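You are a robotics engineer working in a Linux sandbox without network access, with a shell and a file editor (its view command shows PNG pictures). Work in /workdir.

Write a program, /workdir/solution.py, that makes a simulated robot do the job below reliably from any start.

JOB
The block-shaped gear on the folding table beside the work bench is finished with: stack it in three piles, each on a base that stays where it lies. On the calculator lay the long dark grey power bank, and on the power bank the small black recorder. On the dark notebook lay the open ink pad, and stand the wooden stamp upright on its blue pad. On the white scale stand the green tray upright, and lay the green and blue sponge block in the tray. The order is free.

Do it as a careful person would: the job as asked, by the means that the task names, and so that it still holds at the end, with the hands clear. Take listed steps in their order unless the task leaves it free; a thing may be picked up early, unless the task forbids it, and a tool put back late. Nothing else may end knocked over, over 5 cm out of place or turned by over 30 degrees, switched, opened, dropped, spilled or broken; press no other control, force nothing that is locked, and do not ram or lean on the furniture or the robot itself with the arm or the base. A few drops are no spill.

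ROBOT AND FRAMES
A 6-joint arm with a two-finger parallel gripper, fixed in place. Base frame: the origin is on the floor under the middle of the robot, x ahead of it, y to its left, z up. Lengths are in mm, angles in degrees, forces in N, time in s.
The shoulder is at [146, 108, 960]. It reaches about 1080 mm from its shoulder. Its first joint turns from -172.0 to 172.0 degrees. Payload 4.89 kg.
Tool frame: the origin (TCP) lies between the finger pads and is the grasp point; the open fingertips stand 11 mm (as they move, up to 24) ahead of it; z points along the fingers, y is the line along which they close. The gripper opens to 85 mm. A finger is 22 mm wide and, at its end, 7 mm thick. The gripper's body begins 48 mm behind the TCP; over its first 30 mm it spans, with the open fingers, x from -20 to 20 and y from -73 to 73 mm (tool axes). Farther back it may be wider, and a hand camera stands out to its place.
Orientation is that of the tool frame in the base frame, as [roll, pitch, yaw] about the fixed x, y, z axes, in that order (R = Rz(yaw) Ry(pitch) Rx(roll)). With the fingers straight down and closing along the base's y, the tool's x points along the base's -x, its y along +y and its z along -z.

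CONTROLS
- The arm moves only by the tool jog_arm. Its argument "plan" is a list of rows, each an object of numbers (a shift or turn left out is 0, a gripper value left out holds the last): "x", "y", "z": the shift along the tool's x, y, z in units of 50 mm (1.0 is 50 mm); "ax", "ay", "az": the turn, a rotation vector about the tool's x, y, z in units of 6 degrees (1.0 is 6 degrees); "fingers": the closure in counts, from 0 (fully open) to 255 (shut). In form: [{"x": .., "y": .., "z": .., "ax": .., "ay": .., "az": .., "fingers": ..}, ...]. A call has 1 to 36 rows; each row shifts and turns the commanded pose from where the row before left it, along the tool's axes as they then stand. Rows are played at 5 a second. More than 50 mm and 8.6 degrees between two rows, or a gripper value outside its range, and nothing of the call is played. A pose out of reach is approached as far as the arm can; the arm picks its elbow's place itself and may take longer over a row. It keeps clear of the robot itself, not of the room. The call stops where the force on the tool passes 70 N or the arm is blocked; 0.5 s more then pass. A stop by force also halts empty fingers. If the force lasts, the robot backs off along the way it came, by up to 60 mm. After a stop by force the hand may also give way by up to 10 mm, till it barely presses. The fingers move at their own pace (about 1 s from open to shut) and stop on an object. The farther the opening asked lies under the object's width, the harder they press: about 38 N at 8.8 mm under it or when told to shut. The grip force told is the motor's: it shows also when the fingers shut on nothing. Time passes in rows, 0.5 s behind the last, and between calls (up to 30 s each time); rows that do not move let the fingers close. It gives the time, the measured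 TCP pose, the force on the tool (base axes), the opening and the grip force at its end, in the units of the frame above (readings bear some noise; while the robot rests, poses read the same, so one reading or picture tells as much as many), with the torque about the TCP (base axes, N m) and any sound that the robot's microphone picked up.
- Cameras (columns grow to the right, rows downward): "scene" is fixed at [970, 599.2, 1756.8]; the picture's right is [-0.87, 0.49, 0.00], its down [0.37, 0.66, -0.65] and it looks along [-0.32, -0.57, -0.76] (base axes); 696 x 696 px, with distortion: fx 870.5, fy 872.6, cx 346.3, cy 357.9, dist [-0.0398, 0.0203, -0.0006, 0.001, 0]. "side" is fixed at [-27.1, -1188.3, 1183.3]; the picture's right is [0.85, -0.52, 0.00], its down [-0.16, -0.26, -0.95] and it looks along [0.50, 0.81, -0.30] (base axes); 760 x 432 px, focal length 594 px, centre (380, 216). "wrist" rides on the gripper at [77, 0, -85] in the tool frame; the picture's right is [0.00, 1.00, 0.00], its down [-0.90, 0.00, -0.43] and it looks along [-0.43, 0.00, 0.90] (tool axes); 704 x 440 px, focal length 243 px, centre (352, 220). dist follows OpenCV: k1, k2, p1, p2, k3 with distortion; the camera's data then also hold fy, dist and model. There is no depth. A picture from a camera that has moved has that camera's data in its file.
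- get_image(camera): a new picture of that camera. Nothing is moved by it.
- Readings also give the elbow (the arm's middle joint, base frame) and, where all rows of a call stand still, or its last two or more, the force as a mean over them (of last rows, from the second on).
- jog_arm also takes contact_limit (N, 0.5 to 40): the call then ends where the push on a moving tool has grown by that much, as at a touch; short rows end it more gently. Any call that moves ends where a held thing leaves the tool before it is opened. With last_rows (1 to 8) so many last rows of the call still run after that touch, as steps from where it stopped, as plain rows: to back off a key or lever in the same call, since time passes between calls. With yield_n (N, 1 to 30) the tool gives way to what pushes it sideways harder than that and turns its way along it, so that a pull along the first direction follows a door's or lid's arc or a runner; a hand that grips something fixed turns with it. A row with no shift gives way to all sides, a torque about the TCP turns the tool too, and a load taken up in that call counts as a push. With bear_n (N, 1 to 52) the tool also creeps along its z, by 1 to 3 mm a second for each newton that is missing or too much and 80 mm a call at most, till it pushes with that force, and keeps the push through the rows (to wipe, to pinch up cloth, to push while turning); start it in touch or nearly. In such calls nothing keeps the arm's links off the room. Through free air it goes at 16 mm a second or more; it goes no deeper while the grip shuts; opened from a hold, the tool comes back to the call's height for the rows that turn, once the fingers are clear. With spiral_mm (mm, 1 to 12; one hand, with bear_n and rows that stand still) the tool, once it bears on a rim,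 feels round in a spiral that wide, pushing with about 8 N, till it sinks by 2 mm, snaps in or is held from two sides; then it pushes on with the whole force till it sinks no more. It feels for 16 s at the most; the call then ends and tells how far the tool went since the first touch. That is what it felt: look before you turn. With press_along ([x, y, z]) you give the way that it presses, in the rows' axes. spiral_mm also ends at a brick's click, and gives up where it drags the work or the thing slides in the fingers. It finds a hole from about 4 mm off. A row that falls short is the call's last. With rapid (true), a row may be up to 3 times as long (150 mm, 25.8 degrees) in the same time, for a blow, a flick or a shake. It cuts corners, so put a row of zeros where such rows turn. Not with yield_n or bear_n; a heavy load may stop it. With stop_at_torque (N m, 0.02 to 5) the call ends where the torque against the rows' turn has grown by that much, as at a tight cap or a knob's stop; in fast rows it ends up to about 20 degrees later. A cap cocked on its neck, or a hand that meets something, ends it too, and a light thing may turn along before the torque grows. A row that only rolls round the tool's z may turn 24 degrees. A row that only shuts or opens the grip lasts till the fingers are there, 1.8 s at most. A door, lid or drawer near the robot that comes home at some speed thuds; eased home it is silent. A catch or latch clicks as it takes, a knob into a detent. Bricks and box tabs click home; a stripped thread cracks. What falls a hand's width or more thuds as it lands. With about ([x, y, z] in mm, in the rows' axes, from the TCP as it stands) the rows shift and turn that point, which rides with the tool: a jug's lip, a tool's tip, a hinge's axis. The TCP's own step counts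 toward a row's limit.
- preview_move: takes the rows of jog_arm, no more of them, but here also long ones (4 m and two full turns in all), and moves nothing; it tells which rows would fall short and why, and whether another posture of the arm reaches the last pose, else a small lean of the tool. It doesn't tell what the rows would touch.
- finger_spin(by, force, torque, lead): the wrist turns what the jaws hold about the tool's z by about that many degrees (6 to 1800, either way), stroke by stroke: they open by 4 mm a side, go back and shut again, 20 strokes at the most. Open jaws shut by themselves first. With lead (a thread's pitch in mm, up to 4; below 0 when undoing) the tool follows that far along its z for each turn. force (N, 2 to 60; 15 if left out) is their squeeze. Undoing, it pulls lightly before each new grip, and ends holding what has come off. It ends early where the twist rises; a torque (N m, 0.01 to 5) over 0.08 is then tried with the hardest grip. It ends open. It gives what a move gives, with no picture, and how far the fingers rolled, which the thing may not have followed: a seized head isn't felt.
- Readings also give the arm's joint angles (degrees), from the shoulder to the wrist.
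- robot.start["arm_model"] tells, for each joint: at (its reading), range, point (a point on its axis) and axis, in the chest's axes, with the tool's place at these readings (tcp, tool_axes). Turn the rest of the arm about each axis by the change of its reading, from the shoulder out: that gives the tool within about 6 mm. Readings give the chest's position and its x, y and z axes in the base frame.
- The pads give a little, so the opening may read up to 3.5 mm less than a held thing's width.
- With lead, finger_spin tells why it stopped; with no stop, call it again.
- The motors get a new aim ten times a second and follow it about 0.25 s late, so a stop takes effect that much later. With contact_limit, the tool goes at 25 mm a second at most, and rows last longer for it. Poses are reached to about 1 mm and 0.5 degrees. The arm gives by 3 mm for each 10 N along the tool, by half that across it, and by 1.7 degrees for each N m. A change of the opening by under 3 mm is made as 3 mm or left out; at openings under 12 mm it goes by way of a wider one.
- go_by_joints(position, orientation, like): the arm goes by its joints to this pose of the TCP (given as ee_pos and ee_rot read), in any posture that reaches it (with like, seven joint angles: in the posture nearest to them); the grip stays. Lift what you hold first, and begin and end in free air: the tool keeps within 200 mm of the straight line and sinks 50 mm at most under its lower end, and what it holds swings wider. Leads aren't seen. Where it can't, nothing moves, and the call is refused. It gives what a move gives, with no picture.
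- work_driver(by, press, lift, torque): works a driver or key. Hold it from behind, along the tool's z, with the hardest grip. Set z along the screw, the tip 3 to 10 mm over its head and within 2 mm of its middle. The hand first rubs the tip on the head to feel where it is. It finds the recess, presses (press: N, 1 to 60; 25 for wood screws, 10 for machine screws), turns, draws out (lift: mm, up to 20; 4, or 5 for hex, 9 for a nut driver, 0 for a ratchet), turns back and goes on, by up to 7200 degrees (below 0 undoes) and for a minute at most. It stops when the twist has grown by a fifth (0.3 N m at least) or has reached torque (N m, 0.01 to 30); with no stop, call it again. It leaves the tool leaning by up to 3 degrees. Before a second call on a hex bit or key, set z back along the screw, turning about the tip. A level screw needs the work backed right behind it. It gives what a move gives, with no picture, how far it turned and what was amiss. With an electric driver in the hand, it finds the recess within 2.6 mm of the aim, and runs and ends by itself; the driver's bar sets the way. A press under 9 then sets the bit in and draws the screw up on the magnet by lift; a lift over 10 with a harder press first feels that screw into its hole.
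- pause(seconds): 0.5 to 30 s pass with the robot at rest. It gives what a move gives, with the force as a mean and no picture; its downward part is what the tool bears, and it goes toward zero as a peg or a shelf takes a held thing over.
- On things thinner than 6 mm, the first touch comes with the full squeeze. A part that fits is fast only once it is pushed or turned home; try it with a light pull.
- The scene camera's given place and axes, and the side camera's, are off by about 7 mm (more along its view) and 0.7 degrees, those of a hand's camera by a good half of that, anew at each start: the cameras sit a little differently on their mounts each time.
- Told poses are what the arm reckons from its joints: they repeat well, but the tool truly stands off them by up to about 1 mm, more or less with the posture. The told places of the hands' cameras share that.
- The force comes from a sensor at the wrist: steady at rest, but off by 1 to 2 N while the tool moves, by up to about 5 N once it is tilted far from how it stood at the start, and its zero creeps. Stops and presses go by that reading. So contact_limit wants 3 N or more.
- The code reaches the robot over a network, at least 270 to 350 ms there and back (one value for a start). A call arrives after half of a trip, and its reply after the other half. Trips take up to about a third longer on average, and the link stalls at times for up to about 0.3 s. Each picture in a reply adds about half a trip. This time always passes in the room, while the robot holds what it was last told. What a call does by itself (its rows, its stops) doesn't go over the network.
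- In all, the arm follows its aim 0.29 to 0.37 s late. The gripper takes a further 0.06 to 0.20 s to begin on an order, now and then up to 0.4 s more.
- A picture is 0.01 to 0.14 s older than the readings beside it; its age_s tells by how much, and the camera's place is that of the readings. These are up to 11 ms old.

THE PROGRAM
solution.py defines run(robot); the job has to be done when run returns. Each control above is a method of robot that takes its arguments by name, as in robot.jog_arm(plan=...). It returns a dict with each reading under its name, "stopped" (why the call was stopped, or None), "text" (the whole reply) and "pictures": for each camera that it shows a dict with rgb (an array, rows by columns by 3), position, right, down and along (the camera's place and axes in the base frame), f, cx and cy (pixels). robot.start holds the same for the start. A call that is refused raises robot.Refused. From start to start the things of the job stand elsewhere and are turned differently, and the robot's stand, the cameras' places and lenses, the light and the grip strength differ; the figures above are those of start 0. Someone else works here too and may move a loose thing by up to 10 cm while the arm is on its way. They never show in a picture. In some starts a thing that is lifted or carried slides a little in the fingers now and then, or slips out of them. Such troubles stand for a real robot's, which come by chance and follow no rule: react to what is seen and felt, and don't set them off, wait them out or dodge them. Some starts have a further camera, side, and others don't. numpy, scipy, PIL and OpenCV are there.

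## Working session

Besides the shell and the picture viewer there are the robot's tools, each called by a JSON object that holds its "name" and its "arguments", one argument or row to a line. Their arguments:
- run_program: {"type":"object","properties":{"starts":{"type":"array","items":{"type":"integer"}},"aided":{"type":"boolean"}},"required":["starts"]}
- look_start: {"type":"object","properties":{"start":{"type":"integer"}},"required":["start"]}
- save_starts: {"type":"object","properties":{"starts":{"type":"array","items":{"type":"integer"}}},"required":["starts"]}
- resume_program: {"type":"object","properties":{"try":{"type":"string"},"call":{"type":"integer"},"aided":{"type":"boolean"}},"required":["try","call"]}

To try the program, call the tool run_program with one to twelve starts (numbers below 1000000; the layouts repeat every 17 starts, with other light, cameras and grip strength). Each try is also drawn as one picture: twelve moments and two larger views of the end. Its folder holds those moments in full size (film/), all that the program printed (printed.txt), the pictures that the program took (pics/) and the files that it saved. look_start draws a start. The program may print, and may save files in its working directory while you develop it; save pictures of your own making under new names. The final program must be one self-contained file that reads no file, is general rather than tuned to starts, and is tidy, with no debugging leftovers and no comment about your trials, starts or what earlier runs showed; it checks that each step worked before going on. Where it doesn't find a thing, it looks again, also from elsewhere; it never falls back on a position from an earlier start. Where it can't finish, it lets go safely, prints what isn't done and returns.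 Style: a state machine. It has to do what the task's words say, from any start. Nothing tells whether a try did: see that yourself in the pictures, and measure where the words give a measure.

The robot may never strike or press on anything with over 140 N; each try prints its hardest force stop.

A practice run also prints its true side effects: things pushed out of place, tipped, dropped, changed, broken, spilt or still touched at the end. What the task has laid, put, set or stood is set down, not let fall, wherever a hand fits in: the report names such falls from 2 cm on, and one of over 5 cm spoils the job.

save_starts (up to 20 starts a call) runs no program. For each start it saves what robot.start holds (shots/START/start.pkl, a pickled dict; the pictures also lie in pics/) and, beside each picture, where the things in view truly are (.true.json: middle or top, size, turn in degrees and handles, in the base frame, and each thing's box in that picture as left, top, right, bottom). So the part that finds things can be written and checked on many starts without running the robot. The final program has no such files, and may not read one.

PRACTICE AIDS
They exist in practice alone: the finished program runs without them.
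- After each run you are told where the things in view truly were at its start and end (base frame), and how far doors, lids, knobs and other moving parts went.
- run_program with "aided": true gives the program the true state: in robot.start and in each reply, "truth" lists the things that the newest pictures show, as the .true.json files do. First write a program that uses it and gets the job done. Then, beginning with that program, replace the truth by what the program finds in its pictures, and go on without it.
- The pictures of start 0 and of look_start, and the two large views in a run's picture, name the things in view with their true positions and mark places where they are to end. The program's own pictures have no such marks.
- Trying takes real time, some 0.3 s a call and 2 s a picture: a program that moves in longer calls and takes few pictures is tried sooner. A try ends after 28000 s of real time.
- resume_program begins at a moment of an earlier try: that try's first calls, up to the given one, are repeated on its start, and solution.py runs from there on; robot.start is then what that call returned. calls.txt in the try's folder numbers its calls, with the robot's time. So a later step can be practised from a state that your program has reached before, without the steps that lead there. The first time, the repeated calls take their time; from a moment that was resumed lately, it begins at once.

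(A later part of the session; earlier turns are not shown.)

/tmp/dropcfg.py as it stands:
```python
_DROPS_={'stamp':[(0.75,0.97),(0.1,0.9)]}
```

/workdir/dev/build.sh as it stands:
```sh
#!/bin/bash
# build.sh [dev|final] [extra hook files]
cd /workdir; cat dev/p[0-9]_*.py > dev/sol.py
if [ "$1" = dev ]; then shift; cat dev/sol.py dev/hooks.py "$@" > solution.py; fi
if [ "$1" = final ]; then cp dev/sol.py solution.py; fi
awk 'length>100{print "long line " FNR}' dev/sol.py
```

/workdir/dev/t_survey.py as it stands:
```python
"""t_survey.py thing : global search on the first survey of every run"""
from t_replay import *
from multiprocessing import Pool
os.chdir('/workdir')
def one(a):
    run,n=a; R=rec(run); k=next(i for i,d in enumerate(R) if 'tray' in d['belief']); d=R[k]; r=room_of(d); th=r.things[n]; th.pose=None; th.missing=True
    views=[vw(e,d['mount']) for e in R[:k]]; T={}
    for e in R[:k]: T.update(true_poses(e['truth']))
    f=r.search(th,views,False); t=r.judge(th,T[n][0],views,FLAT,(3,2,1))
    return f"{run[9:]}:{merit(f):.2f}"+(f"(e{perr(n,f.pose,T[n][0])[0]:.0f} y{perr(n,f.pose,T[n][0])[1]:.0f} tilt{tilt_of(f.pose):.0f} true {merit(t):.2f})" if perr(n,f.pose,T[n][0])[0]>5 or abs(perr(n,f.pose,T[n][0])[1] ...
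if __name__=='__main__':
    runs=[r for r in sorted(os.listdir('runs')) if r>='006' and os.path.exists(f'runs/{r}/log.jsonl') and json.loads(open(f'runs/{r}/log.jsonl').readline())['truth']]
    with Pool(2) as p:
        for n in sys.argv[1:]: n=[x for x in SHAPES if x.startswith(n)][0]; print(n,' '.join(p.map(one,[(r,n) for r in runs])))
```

View /tmp/v/a.png

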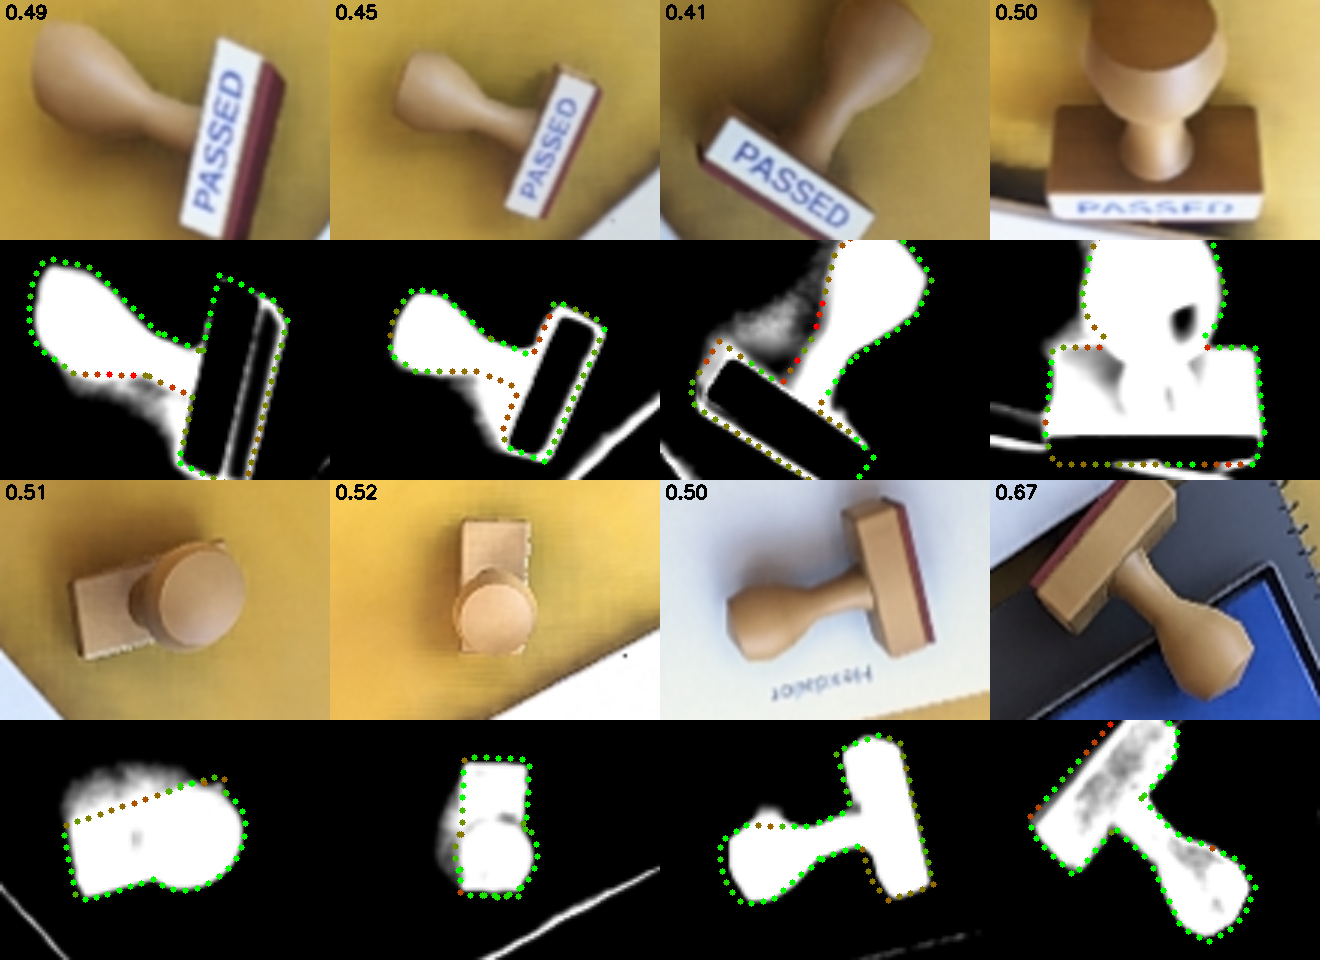

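```bash
cd /workdir/dev; time python t_false.py stamp; time python t_survey.py stamp; time python t_search.py 30 stamp
```

```text
stamp 49 [0.15 0.25] [(0.27, '010_start21', 21), (0.31, '012_start33', 5), (0.31, '012_start33', 5)]
stamp 0:0.54 10:0.44 15:0.46 2:0.52 3:0.48 11:0.39 14:0.55 4:0.45 5:0.43 7:0.52 8:0.49 1:0.49 12:0.45 13:0.53 16:0.40 28:0.46 6:0.43 9:0.46 17:0.52 18:0.54 19:0.51 20:0.54 21:0.39 22:0.45 23:0.43 24:0.52 25:0.42 26:0.45 27:0.37 29:0.49 17:0.51 18:0.55 26:0.45 30:0.51 31:0.61 32:0.51 33:0.46(e5 y-2 tilt0 true 0.45)
stamp       up=False n=27 bad=0 true merit [0.5  0.51 0.56] 
stamp       up=True n=30 bad=0 true merit [0.69 0.71 0.76] 
real	0m33.300s
user	1m0.320s
sys	0m0.797s

real	0m38.694s
user	1m13.583s
sys	0m0.801s

real	0m20.083s
user	0m36.036s
sys	0m0.794s
```

```bash
cd /workdir; echo "_DROPS_={'power bank':[(0.6,0.97)],'recorder':[(0.7,0.97)],'sponge':[(0.6,0.97)],'ink pad':[(0.6,0.97)],'tray':[(0.7,0.97),(0.1,0.7)]}" > /tmp/dropcfg.py; bash dev/build.sh dev /tmp/dropcfg.py dev/drop.py
```

```text
(no output)
```

{"name": "run_program", "arguments": {
  "starts": [34,35,36,37],
  "aided": true
}}

```text
start 34: the program ran to its end; ended at 1109 s after 503 calls; force stops 0; side effects: none; picture: runs/013_start34/film.png
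truly, at the start (base frame, mm): power bank middle [540.0, -10.0, 714.0], turned 0.0 degrees; calculator middle [690.0, -100.0, 710.0], turned 0.0 degrees; small recorder middle [549.0, -155.0, 715.0], turned 0.0 degrees; ink pad middle [585.0, -530.0, 708.0], turned 66.0 degrees; notebook middle [900.0, 100.0, 706.0], turned -90.0 degrees; rubber stamp middle [546.0, 172.0, 734.0], turned -17.0 degrees; ink pad top [618.0, -545.0, 714.0], turned 66.0 degrees; green parts tray middle [700.0, -300.0, 717.0], turned -90.0 degrees; kitchen scale pan top [700.0, 138.0, 718.0], turned 0.0 degrees; sponge middle [570.0, -368.0, 716.0]; pass tray top [700.0, -300.0, 704.0], turned -90.0 degrees; sticky notes middle [610.0, -720.0, 705.0], turned -90.0 degrees
truly, at the end (base frame, mm): power bank middle [550.0, 25.0, 714.0], turned 40.0 degrees; calculator middle [691.0, -100.0, 710.0], turned 0.0 degrees; small recorder middle [618.0, -116.0, 724.0], turned 9.0 degrees; ink pad middle [899.0, 96.0, 721.0], turned 180.0 degrees; notebook middle [900.0, 100.0, 706.0], turned -90.0 degrees; rubber stamp middle [899.0, 132.0, 761.0], turned 1.0 degrees; ink pad top [899.0, 132.0, 727.0], turned 180.0 degrees; green parts tray middle [724.0, -72.0, 735.0], turned -86.0 degrees; kitchen scale pan top [700.0, 138.0, 718.0], turned 0.0 degrees; sponge middle [719.0, -85.0, 737.0]; pass tray top [724.0, -71.0, 722.0], turned -86.0 degrees; desk fan vanes middle [896.0, -256.0, 965.0], turned to 0.0 degrees (shut 0.0, open 180.0); desk fan middle [889.0, -215.0, 899.0], turned 10.0 degrees; power bank key middle [532.0, 86.0, 728.0], slid to -0.0 (shut 0.0, open 2.0); kitchen scale tare button middle [755.0, 34.0, 719.0], slid to -0.0 (shut 0.0, open 2.0); desk fan speed dial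 middle [901.0, -284.0, 747.0], turned to 0.0 degrees (shut 0.0, open 120.0)
truly, parts that move: desk fan vanes turns from 0 (shut) to 180 (open) degrees: -0 at the start, -0 to -0 on the way, 0 at the end; desk fan speed dial turns from 0 (shut) to 120 (open) degrees: 0 at the start, 0 to 0 on the way, 0 at the end; power bank key slides from 0 (shut) to 2 (open) mm: -0 at the start, -0 to -0 on the way, -0 at the end; kitchen scale tare button slides from 0 (shut) to 2 (open) mm: -0 at the start, -0 to -0 on the way, -0 at the end
Not done: the power bank is not in its place on the calculator.
Not done: the recorder is not in its place on the power bank.
Not done: the sponge is not in its place on the tray.
Not done: the tray is not in its place on the scale.
END {'power bank': 10, 'recorder': 1, 'sponge': 3, 'ink pad': 2, 'stamp': 1, 'tray': 7} {'sponge': 3, 'calculator': 3, 'tray': 3} [503, 164]

start 35: the program ran to its end; ended at 621 s after 293 calls; force stops 0; side effects: none; picture: runs/013_start35/film.png
truly, at the start (base frame, mm): power bank middle [590.0, 40.0, 714.0], turned 0.0 degrees; calculator middle [740.0, -50.0, 710.0], turned 0.0 degrees; small recorder middle [624.0, -123.0, 715.0], turned 134.0 degrees; ink pad middle [658.0, -415.0, 708.0], turned 94.0 degrees; notebook middle [932.0, 122.0, 706.0], turned 180.0 degrees; rubber stamp middle [523.0, 185.0, 734.0], turned 171.0 degrees; ink pad top [694.0, -412.0, 714.0], turned 94.0 degrees; green parts tray middle [750.0, -250.0, 717.0], turned -90.0 degrees; kitchen scale pan top [750.0, 188.0, 718.0], turned 0.0 degrees; sponge middle [589.0, -241.0, 716.0]; pass tray top [750.0, -250.0, 704.0], turned -90.0 degrees; power bank key middle [615.0, 99.0, 728.0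], slid to -0.0 (shut 0.0, open 2.0); kitchen scale middle [750.0, 170.0, 709.0], turned 0.0 degrees; kitchen scale tare button middle [805.0, 84.0, 719.0], slid to -0.0 (shut 0.0, open 2.0)
truly, at the end (base frame, mm): power bank middle [739.0, -54.0, 730.0], turned 0.0 degrees; calculator middle [741.0, -50.0, 710.0], turned 0.0 degrees; small recorder middle [738.0, -67.0, 758.0], turned 1.0 degrees; ink pad middle [917.0, 135.0, 721.0], turned -180.0 degrees; notebook middle [932.0, 122.0, 706.0], turned 180.0 degrees; rubber stamp middle [919.0, 170.0, 761.0], turned -179.0 degrees; ink pad top [917.0, 171.0, 727.0], turned -180.0 degrees; green parts tray middle [727.0, 171.0, 735.0], turned -89.0 degrees; kitchen scale pan top [750.0, 188.0, 718.0], turned 0.0 degrees; sponge middle [730.0, 175.0, 738.0]; pass tray top [727.0, 171.0, 722.0], turned -89.0 degrees; power bank key middle [764.0, 4.0, 748.0], slid to -0.0 (shut 0.0, open 2.0); desk fan vanes middle [946.0, -206.0, 965.0], turned to 0.0 degrees (shut 0.0, open 180.0); desk fan middle [939.0, -165.0, 899.0], turned 10.0 degrees; kitchen scale tare button middle [805.0, 84.0, 719.0], slid to -0.0 (shut 0.0, open 2.0); desk fan speed dial middle [951.0, -234.0, 747.0], turned to 0.0 degrees (shut 0.0, open 120.0)
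truly, parts that move: power bank key slides from 0 (shut) to 2 (open) mm: -0 at the start, -0 to -0 on the way, -0 at the end; kitchen scale tare button slides from 0 (shut) to 2 (open) mm: -0 at the start, -0 to -0 on the way, -0 at the end; desk fan vanes turns from 0 (shut) to 180 (open) degrees: -0 at the start, -0 to -0 on the way, 0 at the end; desk fan speed dial turns from 0 (shut) to 120 (open) degrees: 0 at the start, 0 to 0 on the way, 0 at the end
Not done: the sponge is not in its place on the tray.
END {'power bank': 2, 'recorder': 2, 'sponge': 2, 'ink pad': 2, 'stamp': 1, 'tray': 3} {'sponge': 3} [293, 90]

start 36: the program ran to its end; ended at 490 s after 247 calls; force stops 0; side effects: none; picture: runs/013_start36/film.png
truly, at the start (base frame, mm): power bank middle [576.0, -43.0, 714.0], turned 150.0 degrees; calculator middle [740.0, -100.0, 710.0], turned 0.0 degrees; small recorder middle [620.0, -219.0, 715.0], turned 180.0 degrees; ink pad middle [643.0, -524.0, 708.0], turned 77.0 degrees; notebook middle [950.0, 100.0, 706.0], turned -90.0 degrees; rubber stamp middle [584.0, 125.0, 734.0], turned -97.0 degrees; ink pad top [678.0, -532.0, 714.0], turned 77.0 degrees; green parts tray middle [750.0, -300.0, 717.0], turned -90.0 degrees; kitchen scale pan top [750.0, 138.0, 718.0], turned 0.0 degrees; sponge middle [628.0, -383.0, 716.0]; pass tray top [750.0, -300.0, 704.0], turned -90.0 degrees; kitchen scale middle [750.0, 120.0, 709.0], turned 0.0 degrees; power bank key middle [525.0, -81.0, 728.0], slid to -0.0 (shut 0.0, open 2.0); kitchen scale tare button middle [805.0, 34.0, 719.0], slid to -0.0 (shut 0.0, open 2.0)
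truly, at the end (base frame, mm): power bank middle [739.0, -103.0, 730.0], turned 0.0 degrees; calculator middle [741.0, -99.0, 710.0], turned 0.0 degrees; small recorder middle [740.0, -117.0, 758.0], turned -180.0 degrees; ink pad middle [953.0, 99.0, 721.0], turned -90.0 degrees; notebook middle [950.0, 100.0, 706.0], turned -90.0 degrees; rubber stamp middle [917.0, 99.0, 761.0], turned -89.0 degrees; ink pad top [917.0, 99.0, 727.0], turned -90.0 degrees; green parts tray middle [751.0, 140.0, 735.0], turned -90.0 degrees; kitchen scale pan top [750.0, 138.0, 718.0], turned 0.0 degrees; sponge middle [751.0, 142.0, 738.0]; pass tray top [751.0, 140.0, 722.0], turned -90.0 degrees; power bank key middle [764.0, -45.0, 748.0], slid to -0.0 (shut 0.0, open 2.0); desk fan vanes middle [946.0, -256.0, 965.0], turned to 0.0 degrees (shut 0.0, open 180.0); desk fan middle [939.0, -215.0, 899.0], turned 10.0 degrees; kitchen scale tare button middle [805.0, 34.0, 719.0], slid to -0.0 (shut 0.0, open 2.0); kitchen scale middle [750.0, 120.0, 709.0], turned 0.0 degrees
truly, parts that move: power bank key slides from 0 (shut) to 2 (open) mm: -0 at the start, -0 to -0 on the way, -0 at the end; kitchen scale tare button slides from 0 (shut) to 2 (open) mm: -0 at the start, -0 to -0 on the way, -0 at the end; desk fan vanes turns from 0 (shut) to 180 (open) degrees: -0 at the start, -0 to -0 on the way, 0 at the end; desk fan speed dial turns from 0 (shut) to 120 (open) degrees: 0 at the start, 0 to 0 on the way, 0 at the end
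All three piles are stacked.
END {'power bank': 2, 'recorder': 2, 'sponge': 2, 'ink pad': 2, 'stamp': 1, 'tray': 3} {} [247, 67]

start 37: the program ran to its end; ended at 648 s after 319 calls; force stops 0; side effects: none; picture: runs/013_start37/film.png
truly, at the start (base frame, mm): power bank middle [540.0, -60.0, 714.0], turned 0.0 degrees; calculator middle [690.0, -150.0, 710.0], turned 0.0 degrees; small recorder middle [549.0, -246.0, 715.0], turned -124.0 degrees; ink pad middle [568.0, -568.0, 708.0], turned 108.0 degrees; notebook middle [900.0, 50.0, 706.0], turned -90.0 degrees; rubber stamp middle [538.0, 84.0, 734.0], turned -156.0 degrees; ink pad top [603.0, -557.0, 714.0], turned 108.0 degrees; green parts tray middle [700.0, -350.0, 717.0], turned -90.0 degrees; kitchen scale pan top [700.0, 88.0, 718.0], turned 0.0 degrees; sponge middle [542.0, -415.0, 716.0]; pass tray top [700.0, -350.0, 704.0], turned -90.0 degrees; power bank key middle [565.0, -1.0, 728.0], slid to -0.0 (shut 0.0, open 2.0); kitchen scale tare button middle [755.0, -16.0, 719.0], slid to -0.0 (shut 0.0, open 2.0); kitchen scale middle [700.0, 70.0, 709.0], turned 0.0 degrees; desk fan middle [889.0, -265.0, 899.0], turned 10.0 degrees; desk fan vanes middle [896.0, -306.0, 965.0], turned to -0.0 degrees (shut 0.0, open 180.0)
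truly, at the end (base frame, mm): power bank middle [693.0, -152.0, 730.0], turned 0.0 degrees; calculator middle [690.0, -150.0, 710.0], turned 0.0 degrees; small recorder middle [690.0, -160.0, 758.0], turned -179.0 degrees; ink pad middle [900.0, 47.0, 721.0], turned 180.0 degrees; notebook middle [900.0, 50.0, 706.0], turned -90.0 degrees; rubber stamp middle [902.0, 86.0, 761.0], turned 180.0 degrees; ink pad top [900.0, 83.0, 727.0], turned 180.0 degrees; green parts tray middle [700.0, 89.0, 735.0], turned -90.0 degrees; kitchen scale pan top [700.0, 88.0, 718.0], turned 0.0 degrees; sponge middle [700.0, 103.0, 738.0]; pass tray top [700.0, 89.0, 722.0], turned -90.0 degrees; desk fan vanes middle [896.0, -306.0, 965.0], turned to 0.0 degrees (shut 0.0, open 180.0); power bank key middle [718.0, -94.0, 748.0], slid to -0.0 (shut 0.0, open 2.0); desk fan middle [889.0, -265.0, 899.0], turned 10.0 degrees; desk fan speed dial middle [901.0, -334.0, 747.0], turned to 0.0 degrees (shut 0.0, open 120.0); kitchen scale tare button middle [755.0, -16.0, 719.0], slid to -0.0 (shut 0.0, open 2.0)
truly, parts that move: power bank key slides from 0 (shut) to 2 (open) mm: -0 at the start, -0 to -0 on the way, -0 at the end; kitchen scale tare button slides from 0 (shut) to 2 (open) mm: -0 at the start, -0 to -0 on the way, -0 at the end; desk fan vanes turns from 0 (shut) to 180 (open) degrees: -0 at the start, -0 to -0 on the way, 0 at the end; desk fan speed dial turns from 0 (shut) to 120 (open) degrees: 0 at the start, 0 to 0 on the way, 0 at the end
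All three piles are stacked.
END {'power bank': 2, 'recorder': 1, 'sponge': 5, 'ink pad': 3, 'stamp': 1, 'tray': 4} {'sponge': 1} [319, 90]
```

```bash
cd /workdir; dev/ev2.sh runs/013_start34 | cut -c1-170 | head -90
```

```text
== runs/013_start34
[CARRY power] slip [540.8, -10.1, 746.2]
  p10 power bank True 2 0.62 at [541, -9, 700.0] tilt 0 err [0.1, 0.5, -0.0] yaw -0.7 tt 0
[CARRY recorder] DROP recorder 0.94
  p18 recorder True 2 0.63 at [624, -115, 708.0] tilt 16 err [-0.3, -0.7, -1.4] yaw 0.8 tt 19
  p20 power bank True 2 0.56 at [712, -102, 716.0] tilt 3 err [-1.3, -1.3, -0.3] yaw 0.1 tt 3
taking power bank None
taking power bank None
taking power bank None
taking power bank None
taking power bank None
taking power bank None
taking power bank None
taking power bank None
[CARRY sponge] DROP sponge 0.84
  p58 sponge True 2 0.50 at [662, -296, 726.0] tilt 32 err [-8.4, 16.7, 0.1] yaw nan tt None
  p59 sponge True 3 0.46 at [665, -295, 729.0] tilt 18 err [-9.3, 18.5, 4.5] yaw nan tt None
taking sponge None
taking sponge None
  p66 sponge True 2 0.47 at [686, -317, 704.0] tilt 0 err [0.3, 1.4, -0.5] yaw nan tt None
  p67 sponge True 3 0.45 at [685, -317, 704.0] tilt 0 err [-1.1, 1.2, -0.5] yaw nan tt None
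[CARRY ink] slip [701.8, 114.4, 767.4]
  p72 ink pad True 2 0.55 at [641, 45, 724.0] tilt 5 err [0.3, 1.2, -0.5] yaw 0.9 tt 4
[CARRY tray] DROP tray 0.65
[LOCATE tray] p86 find tray True 2 0.33 MISSING at [738.0, -73.0, 717.0] tilt 3 err [14.1, -16.3, -1.1] yaw 89.6 truetilt 3
  p87 tray True 3 0.36 at [730, -77, 700.0] tilt 13 err [9.6, -19.1, -18.6] yaw 87.6 tt 3
[LOCATE sponge] p89 find sponge True 2 0.29 MISSING at [718.0, -31.0, 735.0] tilt 21 err [7.8, 43.1, 11.0] yaw nan truetilt None
[LOCATE sponge] p90 find sponge True 3 0.36 MISSING at [718.0, -31.0, 735.0] tilt 21 err [7.8, 43.1, 11.0] yaw nan truetilt None
SURVEY sponge scale cpu 83
[SURVEY sponge] p94 find calculator False 4 0.26 MISSING at [697.0, -63.0, 733.0] tilt 12 err [5.9, 39.4, 32.9] yaw 9.6 truetilt 0
[LOCATE calculator] p95 find calculator True 1 0.19 MISSING at [697.0, -63.0, 733.0] tilt 12 err [5.9, 39.4, 32.9] yaw 9.6 truetilt 0
[LOCATE calculator] p96 find calculator True 2 0.15 MISSING at [697.0, -63.0, 733.0] tilt 12 err [5.9, 39.4, 32.9] yaw 9.6 truetilt 0
[LOCATE calculator] p97 find calculator True 3 0.16 MISSING at [697.0, -63.0, 733.0] tilt 12 err [5.9, 39.4, 32.9] yaw 9.6 truetilt 0
SURVEY calculator scale cpu 89
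[SURVEY calculator] p100 find calculator False 3 0.17 MISSING at [697.0, -63.0, 733.0] tilt 12 err [5.9, 39.4, 32.9] yaw 9.6 truetilt 0
[SURVEY calculator] p100 find sponge False 3 0.34 MISSING at [711.0, -66.0, 751.0] tilt 8 err [-2.0, 4.7, 28.1] yaw nan truetilt None
[LOCATE calculator] p101 find calculator True 1 0.15 MISSING at [697.0, -63.0, 733.0] tilt 12 err [5.9, 39.4, 32.9] yaw 9.6 truetilt 0
[LOCATE calculator] p102 find calculator True 2 0.14 MISSING at [697.0, -63.0, 733.0] tilt 12 err [5.9, 39.4, 32.9] yaw 9.6 truetilt 0
[LOCATE calculator] p103 find calculator True 3 0.16 MISSING at [697.0, -63.0, 733.0] tilt 12 err [5.9, 39.4, 32.9] yaw 9.6 truetilt 0
SURVEY calculator scale cpu 95
[SURVEY calculator] p106 find calculator False 3 0.18 MISSING at [697.0, -63.0, 733.0] tilt 12 err [5.9, 39.4, 32.9] yaw 9.6 truetilt 0
[SURVEY calculator] p106 find sponge False 3 0.32 MISSING at [717.0, -64.0, 750.0] tilt 8 err [3.8, 7.6, 27.7] yaw nan truetilt None
[LOCATE calculator] p107 find calculator True 1 0.17 MISSING at [697.0, -63.0, 733.0] tilt 12 err [5.9, 39.4, 32.9] yaw 9.6 truetilt 0
[LOCATE calculator] p108 find calculator True 2 0.15 MISSING at [697.0, -63.0, 733.0] tilt 12 err [5.9, 39.4, 32.9] yaw 9.6 truetilt 0
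[LOCATE calculator] p109 find calculator True 3 0.16 MISSING at [697.0, -63.0, 733.0] tilt 12 err [5.9, 39.4, 32.9] yaw 9.6 truetilt 0
SURVEY calculator scale cpu 101
[SURVEY calculator] p113 find calculator False 4 0.26 MISSING at [697.0, -63.0, 733.0] tilt 12 err [5.9, 39.4, 32.9] yaw 9.6 truetilt 0
[SURVEY calculator] p113 find sponge False 4 0.36 MISSING at [711.0, -74.0, 752.0] tilt 8 err [-2.1, -3.3, 29.7] yaw nan truetilt None
[LOCATE sponge] p115 find sponge True 2 0.36 MISSING at [720.0, -35.0, 743.0] tilt 8 err [6.8, 36.3, 20.1] yaw nan truetilt None
[LOCATE sponge] p116 find sponge True 3 0.32 MISSING at [720.0, -35.0, 743.0] tilt 8 err [6.8, 36.3, 20.1] yaw nan truetilt None
SURVEY sponge scale cpu 108
[SURVEY sponge] p119 find calculator False 3 0.18 MISSING at [697.0, -63.0, 733.0] tilt 12 err [5.9, 39.4, 32.9] yaw 9.6 truetilt 0
taking tray None
taking tray None
  p124 tray True 2 0.38 at [712, -73, 709.0] tilt 6 err [-13.7, -17.7, -9.3] yaw 89.5 tt 3
  p125 tray True 3 0.37 at [709, -72, 717.0] tilt 6 err [-15.5, -16.8, -2.0] yaw -89.9 tt 3
[LOCATE sponge] p126 find sponge True 1 0.25 MISSING at [693.0, -35.0, 755.0] tilt 16 err [-24.6, 34.0, 31.5] yaw nan truetilt None
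[LOCATE sponge] p127 find sponge True 2 0.34 MISSING at [693.0, -35.0, 755.0] tilt 16 err [-24.6, 34.0, 31.5] yaw nan truetilt None
[LOCATE sponge] p128 find sponge True 3 0.31 MISSING at [693.0, -35.0, 755.0] tilt 16 err [-24.6, 34.0, 31.5] yaw nan truetilt None
SURVEY sponge None cpu 123
[SURVEY sponge] p131 find calculator False 3 0.18 MISSING at [670.0, -64.0, 733.0] tilt 18 err [-23.6, 36.8, 32.7] yaw 10.1 truetil
[SURVEY sponge] p131 find sponge False 3 0.29 MISSING at [700.0, -70.0, 762.0] tilt 16 err [-17.5, -1.0, 39.0] yaw nan truetilt Non
taking tray None
taking tray None
[LOCATE tray] p133 find tray True 2 0.31 MISSING at [698.0, -48.0, 759.0] tilt 16 err [-31.2, 8.6, 39.3] yaw 87.8 truetilt 3
[LOCATE tray] p134 find tray True 3 0.27 MISSING at [698.0, -48.0, 759.0] tilt 16 err [-31.2, 8.6, 39.3] yaw 87.8 truetilt 3
SURVEY tray None cpu 131
[SURVEY tray] p138 find calculator False 4 0.28 MISSING at [909.0, -447.0, 700.0] tilt 0 err [217.8, -346.7, -0.2] yaw -80.2 true
[SURVEY tray] p138 find sponge False 4 0.29 MISSING at [727.0, -58.0, 704.0] tilt 0 err [14.2, 10.5, -18.5] yaw nan truetilt None
[REACH tray] STOP #430 jog 12 {'contact_limit': 6} [776.1, -37.7, 744.4] [-169.6, 14.9, 94.2] F [0.7, -0.8, 5.3] w 12.  in row 12: the force on the tool changed by as mu
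  p142 tray True 2 0.39 at [715, -75, 704.0] tilt 15 err [-10.7, -19.1, -14.9] yaw -88.5 tt 3
[LOCATE tray] p143 find tray True 3 0.30 MISSING at [715.0, -90.0, 700.0] tilt 0 err [-7.5, -29.8, -18.5] yaw 89.2 truetilt 3
SURVEY tray scale cpu 143
[SURVEY tray] p146 find calculator False 3 0.18 MISSING at [909.0, -447.0, 700.0] tilt 0 err [217.8, -346.7, -0.2] yaw -80.2 true
[SURVEY tray] p146 find sponge False 3 0.25 MISSING at [707.0, -102.0, 704.0] tilt 15 err [-5.8, -24.7, -19.1] yaw nan truetilt N
[LOCATE tray] p150 find tray True 1 0.33 MISSING at [732.0, -56.0, 721.0] tilt 18 err [11.5, 9.2, 1.2] yaw 87.5 truetilt 3
[LOCATE tray] p151 find tray True 2 0.29 MISSING at [732.0, -56.0, 721.0] tilt 18 err [11.5, 9.2, 1.2] yaw 87.5 truetilt 3
  p152 tray True 3 0.36 at [726, -41, 705.0] tilt 14 err [7.5, 18.3, -14.2] yaw -88.5 tt 3
[REACH tray] STOP #469 jog 13 {'contact_limit': 6} [669.4, -50.0, 765.5] [-176.7, -4.1, 93.3] F [-0.6, -0.7, 6.1] w 26  in row 13: the force on the tool changed by as mu
[LOCATE tray] p154 find tray True 1 0.33 MISSING at [727.0, -43.0, 705.0] tilt 14 err [8.4, 16.0, -14.2] yaw 89.2 truetilt 3
[LOCATE tray] p155 find tray True 2 0.30 MISSING at [727.0, -43.0, 705.0] tilt 14 err [8.4, 16.0, -14.2] yaw 89.2 truetilt 3
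[LOCATE tray] p156 find tray True 3 0.36 MISSING at [727.0, -43.0, 705.0] tilt 14 err [8.4, 16.0, -14.2] yaw 89.2 truetilt 3
SURVEY tray scale cpu 159
[SURVEY tray] p159 find calculator False 3 0.18 MISSING at [909.0, -447.0, 700.0] tilt 0 err [217.8, -346.7, -0.2] yaw -80.2 true
[SURVEY tray] p159 find sponge False 3 0.30 MISSING at [703.0, -69.0, 750.0] tilt 37 err [-5.8, 11.4, 24.8] yaw nan truetilt None
[REACH tray] STOP #495 jog 12 {'contact_limit': 6} [722.6, -8.1, 746.2] [-169.7, 0.2, -175.7] F [1.1, -1.2, 3.5] w 16.  in row 12: the force on the tool changed by as mu
```

View /workdir/runs/013_start34/film.png

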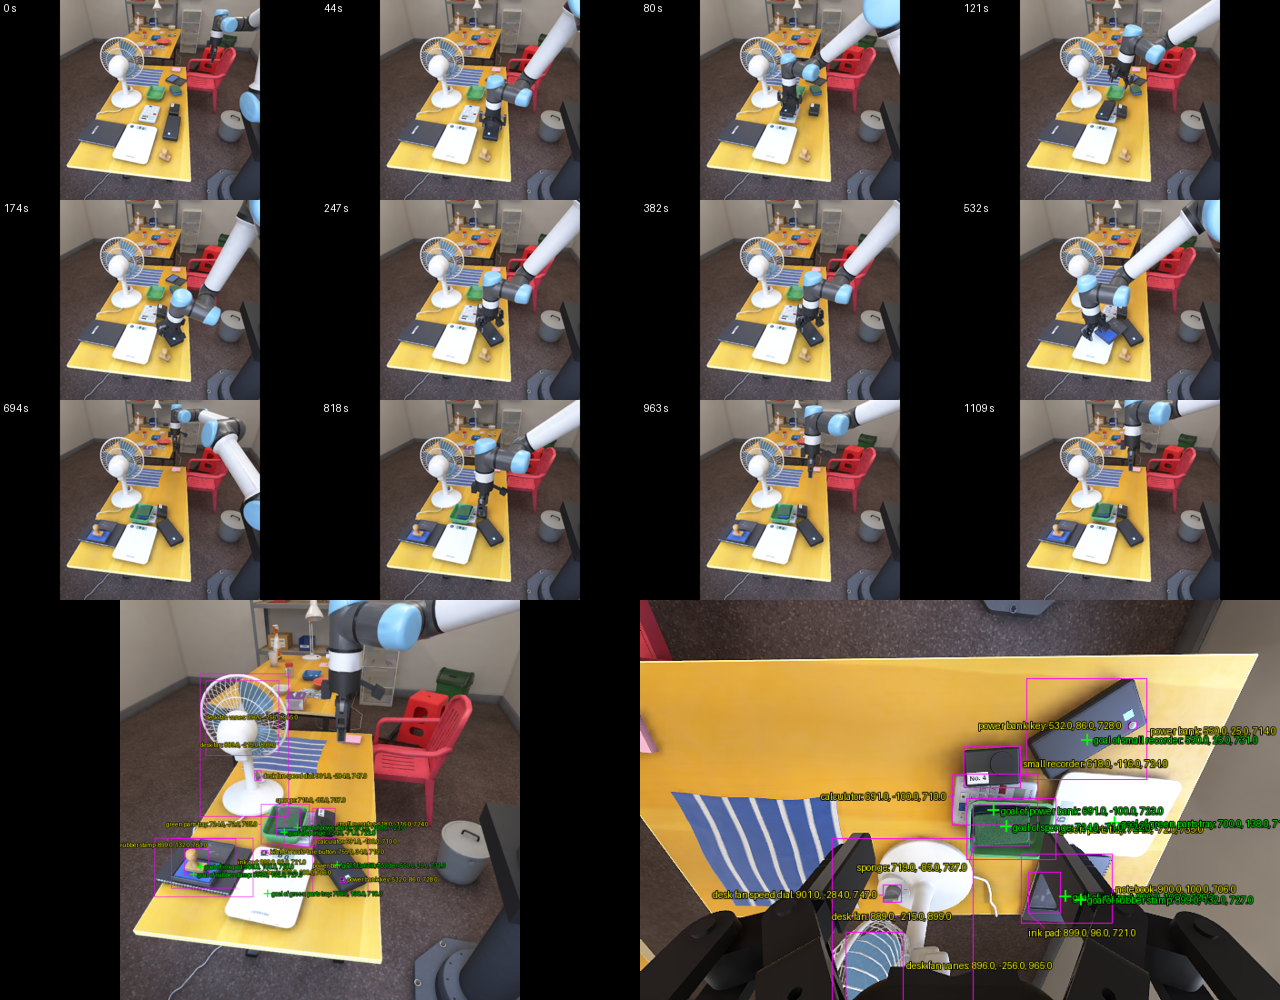

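```bash
cd /workdir; cat dev/lv.py dev/lv2.py | head -70; awk '/DROP recorder/{f=1} f{print; n++} n>75{exit}' runs/013_start34/out.txt | cut -c1-170
```

```text
"""lv.py RUN pic[:thing] ... -> /tmp/v/a.png: pictures with beliefs (red) and truth (magenta)"""
from tv import *
def rec(run):
    R=frames('runs/'+run)
    for d,e in zip(R,R[1:]+R[-1:]): d['after']=e['belief']
    return R
def vw(d,m=None): return view_of(d,np.array(m or d['mount'] or np.eye(4)))
if __name__=='__main__':
    R=rec(sys.argv[1]); ims=[]
    for a in sys.argv[2:]:
        k,*n=a.split(':'); d=R[int(k)-1]; v=vw(d,R[-1]['mount']); TP=true_poses(d['truth'])
        if n:
            n=[x for x in SHAPES if x.startswith(n[0])][0]; P=([np.array(d['after'][n][0])] if n in d['after'] else [])+([TP[n][0]] if n in TP else [])
            im=crop(v,SHAPES[n],P,440); im=np.pad(im,((0,0),(0,264 if any(':' not in x for x in sys.argv[2:]) else 0),(0,0)))
        else:
            im=big(v,1)
            for n,(P,m,_) in d['after'].items(): draw(im,v,SHAPES[n],np.array(P),(255,255,0) if m else (0,0,255))
        cv2.putText(im,a,(5,18),0,.6,(255,255,255),2); ims.append(im)
    sheet(ims,min(len(ims),2 if ims[0].shape[1]>500 else 3))
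"""lv2.py RUN pic:thing ... : backdrop + rim points coloured by edge strength at the TRUE-started fit"""
from lv import *
def room_of(d):
    t=Table.__new__(Table); t.top=700; t.pose=np.array(d['table'][0]); t.half=np.array(d['table'][1]); t.parts=[solid(YELLOW, block(*np.outer(t.half, (-1, 1)), [0]))]
    r=Room(t)
    for n,(P,m,s) in d['belief'].items(): th=r.things[n]; th.pose=np.array(P); th.missing=m; th.seen_from=s
    r.held=[r.things[n] for n in d['held']]; return r
if __name__=='__main__':
    ims=[]
    for a in sys.argv[1:]:
        if ':' not in a: R=rec(a); continue
        k,n=a.split(':'); d=R[int(k)-1]; v=vw(d); n=[x for x in SHAPES if x.startswith(n)][0]; r=room_of(d); th=r.things[n]
        P=th.pose.copy(); T=true_poses(d['truth']).get(n)
        if T: P[:2,3]=T[0][:2,3]
        f=r.judge(th,P,[v],FLAT,(2,1)); S=r.sights(th,[v],apply(P,corners_of(th.parts))[:,2].max())[0]
        rim,sh=v.rim(th.parts,f.pose,S.backdrop); sp=v.pixels_for(1.5,P); o,s=v.edges(rim,1.5*sp,S.backdrop); im=big(v,1); im[S.backdrop==HIDDEN]=im[S.backdrop==HIDDEN]//2+(0,0,60)
        for p,oo,ss,al,nn in zip(rim.pixels,o,s,rim.alike,rim.normals):
            q=ss*np.exp(-.5*(oo/sp)**2); cv2.circle(im,tuple(np.int32(np.rint(p)).tolist()),1 if al else 2,(255*int(al),int(min(255,q*400)),int(max(0,255-q*400))),-1)
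        cv2.putText(im,f'{a} {f.support:.2f} {f.share:.2f}',(5,18),0,.6,(255,255,255),2); ims.append(im)
    sheet(ims,min(2,len(ims)))
    DROP recorder 0.94
    #53 jog 7   [689.2, -100.7, 784.0] [-179.8, -2.9, 89.3] F [-2.3, 0.0, 0.6] w 66.8 1.4 t 114.7  
RELEASE recorder power bank cpu 14
    #54 jog 1  27 [689.5, -100.7, 783.6] [-179.8, -2.9, 89.3] F [-0.4, 0.3, -0.6] w 76.4 0.0 t 116.2  
    #55 jog 3   [689.2, -100.5, 804.7] [-179.8, -2.9, 89.3] F [-0.4, -0.6, -0.4] w 76.4 0.1 t 118.0  
LOCATE recorder power bank cpu 14
    #56 jog 1   [689.3, -100.4, 820.8] [-179.9, -2.9, 89.3] F [0.0, -0.9, 0.1] w 76.4 0.0 t 119.3  
    #57 jog 4   [644.0, -134.1, 904.1] [165.0, 0.0, 75.2] F [0.2, 0.1, -1.0] w 76.4 0.0 t 121.3  
    #58 jog 1  0 [644.2, -134.0, 904.0] [165.0, 0.0, 75.0] F [0.3, 0.2, -0.7] w 85.3 0.0 t 122.9  
    CHANGE power bank [688.0, -101.0, 730.0] -> [713.0, -101.0, 730.0] 3
    CHANGE small recorder [549.0, -155.0, 715.0] -> [620.0, -115.0, 724.0] 19
    #59 picture 17
         power bank 0.18/1.00 0.25/1.00  at [689.0, -101.0, 716.0] tilt 3 err [-23.8, -0.6, -0.3] yaw 1.5 truetilt 3 from 232
         tray 0.69/1.00 0.72/1.00  at [702.0, -300.0, 700.0] tilt 0 err [1.8, -0.2, 0.5] yaw -0.1 truetilt 0 from 325
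       find recorder True 1 0.50  at [630.0, -114.0, 720.0] tilt 41 err [0.8, -0.5, 7.0] yaw 0.5 truetilt 19
    #60 jog 22   [637.6, -98.8, 910.2] [179.8, 0.0, -134.8] F [-0.2, -1.1, -0.3] w 85.3 0.1 t 130.2  
    #61 picture 18
       * recorder 0.49/1.00 0.75/1.00  at [623.0, -115.0, 709.0] tilt 18 err [-1.9, -0.8, -1.2] yaw 0.0 truetilt 19 from 269
         power bank 0.20/1.00 0.28/1.00 MISSING at [689.0, -101.0, 716.0] tilt 3 err [-23.8, -0.6, -0.3] yaw 1.5 truetilt 3 from 232
         tray 0.38/0.73 0.80/0.72  at [698.0, -299.0, 700.0] tilt 0 err [-2.0, 0.8, 0.5] yaw -0.1 truetilt 0 from 330
         calculator 0.22/0.79 0.23/0.81  at [688.0, -99.0, 700.0] tilt 0 err [-3.1, 0.7, -0.2] yaw -0.1 truetilt 0 from 296
       find recorder True 2 0.63  at [624.0, -115.0, 708.0] tilt 16 err [-0.3, -0.7, -1.4] yaw 0.8 truetilt 19
LOCATE power bank power bank cpu 17
    #62 jog 7   [689.2, -71.3, 882.7] [179.9, -0.1, -90.0] F [-0.2, -0.6, -0.4] w 85.3 0.1 t 134.7  
    #63 picture 19
         recorder 0.47/1.00 0.64/1.00  at [622.0, -117.0, 708.0] tilt 16 err [-1.9, -2.2, -1.4] yaw -0.9 truetilt 19 from 249
         calculator 0.13/0.82 0.18/0.83  at [688.0, -99.0, 700.0] tilt 0 err [-3.1, 0.7, -0.2] yaw -0.1 truetilt 0 from 296
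       find power bank True 1 0.58  at [711.0, -102.0, 716.0] tilt 3 err [-1.8, -1.3, -0.4] yaw 0.4 truetilt 3
    #64 jog 20   [695.2, -86.0, 909.6] [179.8, 14.9, 134.7] F [0.4, 0.3, -0.3] w 85.3 0.1 t 141.2  
    #65 picture 20
       * power bank 0.69/1.00 0.69/1.00  at [713.0, -99.0, 716.0] tilt 3 err [0.0, 1.4, -0.4] yaw 0.2 truetilt 3 from 262
         recorder 0.38/1.00 0.67/1.00  at [624.0, -114.0, 708.0] tilt 16 err [0.1, 0.2, -1.4] yaw -0.5 truetilt 19 from 262
       find power bank True 2 0.56  at [712.0, -102.0, 716.0] tilt 3 err [-1.3, -1.3, -0.3] yaw 0.1 truetilt 3
APPROACH power bank calculator cpu 19
       taking power bank None
       taking power bank ([0.0, 0.7, 19.7], [711.7, -101.9, 735.4, -91.8, -12.2, 0.5], 85)
    #66 jog 7   [712.0, -102.5, 807.4] [-179.9, 12.3, 88.2] F [0.5, -0.2, -0.5] w 85.3 0.0 t 146.0  
    #67 jog 3 {'contact_limit': 8}  [711.7, -101.4, 774.3] [-179.9, 12.3, 88.2] F [0.3, -0.2, 0.7] w 85.3 0.1 t 148.4  
    #68 picture 21
       * power bank 0.68/1.00 0.68/1.00  at [714.0, -100.0, 716.0] tilt 3 err [0.7, -0.1, -0.3] yaw 0.4 truetilt 3 from 136
       taking power bank ([0.0, 0.7, 19.7], [713.8, -100.7, 735.4, -91.6, -12.2, 0.4], 85)
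    #69 jog 1   [713.7, -100.8, 774.4] [-179.9, 12.3, 88.2] F [-0.1, -0.5, -0.5] w 85.3 0.0 t 150.8  
REACH power bank None cpu 20
    #70 jog 12 {'contact_limit': 6}  [713.7, -100.9, 735.8] [-179.9, 12.3, 88.2] F [0.1, -0.2, 0.0] w 85.3 0.0 t 154.2  
    #71 picture 22
       * power bank 0.67/0.92 0.33/0.92  at [714.0, -101.0, 716.0] tilt 3 err [0.6, -0.2, -0.3] yaw 0.5 truetilt 3 from 109
GRIP power bank None cpu 20
    #72 jog 1  51 [713.5, -100.9, 735.9] [-179.9, 12.3, 88.7] F [-0.7, -0.1, 0.5] w 78.0 34.3 t 156.7  
CARRY power bank None cpu 20
    #73 jog 4   [713.3, -101.1, 767.0] [-179.9, 12.3, 88.8] F [0.2, -0.1, -5.3] w 78.0 34.2 t 159.1  
    #74 jog 10   [596.0, 44.6, 766.0] [-179.9, 13.6, 89.1] F [0.5, -0.5, -5.2] w 78.0 33.9 t 162.2  
    #75 picture 23
      held power bank at [596.0, 44.0, 746.0] tilt 1 err [-0.0, 0.0, -0.7] yaw 0.1 truetilt 2
    #76 jog 6   [549.3, 25.0, 764.7] [-179.8, 15.1, 130.1] F [0.7, 0.2, -4.9] w 78.0 34.7 t 165.5  
    #77 picture 24
      held power bank at [550.0, 24.0, 745.0] tilt 0 err [0.8, -0.6, 0.0] yaw 0.0 truetilt 0
SET_DOWN power bank None cpu 22
    #78 jog 28 {'contact_limit': 4}  [549.3, 26.0, 720.0] [-179.9, 15.4, 130.0] F [0.1, 1.2, -0.2] w 78.0 33.7 t 172.8 stopped in row 28: the force on the tool changed by
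RELEASE power bank None cpu 22
    #79 jog 1  0 [549.4, 25.8, 720.0] [-179.9, 15.4, 130.0] F [0.6, -0.4, -0.2] w 85.3 0.1 t 174.3  
    #80 jog 4   [548.6, 25.6, 755.5] [-179.9, 15.4, 130.0] F [0.5, -0.3, 0.1] w 85.3 0.1 t 176.3  
LOCATE power bank None cpu 22
    #81 jog 3   [548.7, 25.5, 807.9] [-179.9, 15.4, 130.0] F [0.7, 0.0, -0.3] w 85.3 0.0 t 178.2  
    #82 jog 3   [565.4, -0.5, 864.7] [179.9, 0.1, 120.1] F [0.2, -0.4, -0.1] w 85.3 0.1 t 179.8  
    CHANGE power bank [549.0, 25.0, 759.0] -> [550.0, 25.0, 714.0] 0
    #83 picture 25
       * power bank 0.68/1.00 0.68/1.00  at [550.0, 26.0, 700.0] tilt 0 err [0.4, 1.2, -0.0] yaw 0.1 truetilt 0 from 232
         recorder 0.60/1.00 0.61/1.00  at [624.0, -114.0, 708.0] tilt 16 err [0.1, 1.2, -1.4] yaw -0.5 truetilt 19 from 262
         calculator 0.54/0.54 0.64/0.53  at [688.0, -99.0, 700.0] tilt 0 err [-3.1, 0.7, -0.2] yaw -0.1 truetilt 0 from 296
         scale 0.51/0.77 0.82/0.76  at [700.0, 121.0, 700.0] tilt 0 err [0.4, 1.4, -0.0] from 294
APPROACH power bank calculator cpu 22
       taking power bank None
       taking power bank ([-0.0, -0.0, 19.8], [550.4, 26.2, 719.8, -49.9, 0.0, 0.0], 85)
    #84 jog 3   [549.8, 26.4, 805.9] [-179.8, -0.2, 130.4] F [0.4, -0.2, 0.4] w 85.3 0.1 t 183.1  
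    #85 jog 5 {'contact_limit': 8}  [550.5, 26.7, 754.1] [179.8, -0.1, 130.4] F [-0.3, 0.2, 0.1] w 85.3 0.0 t 186.2  
    #86 picture 26
```

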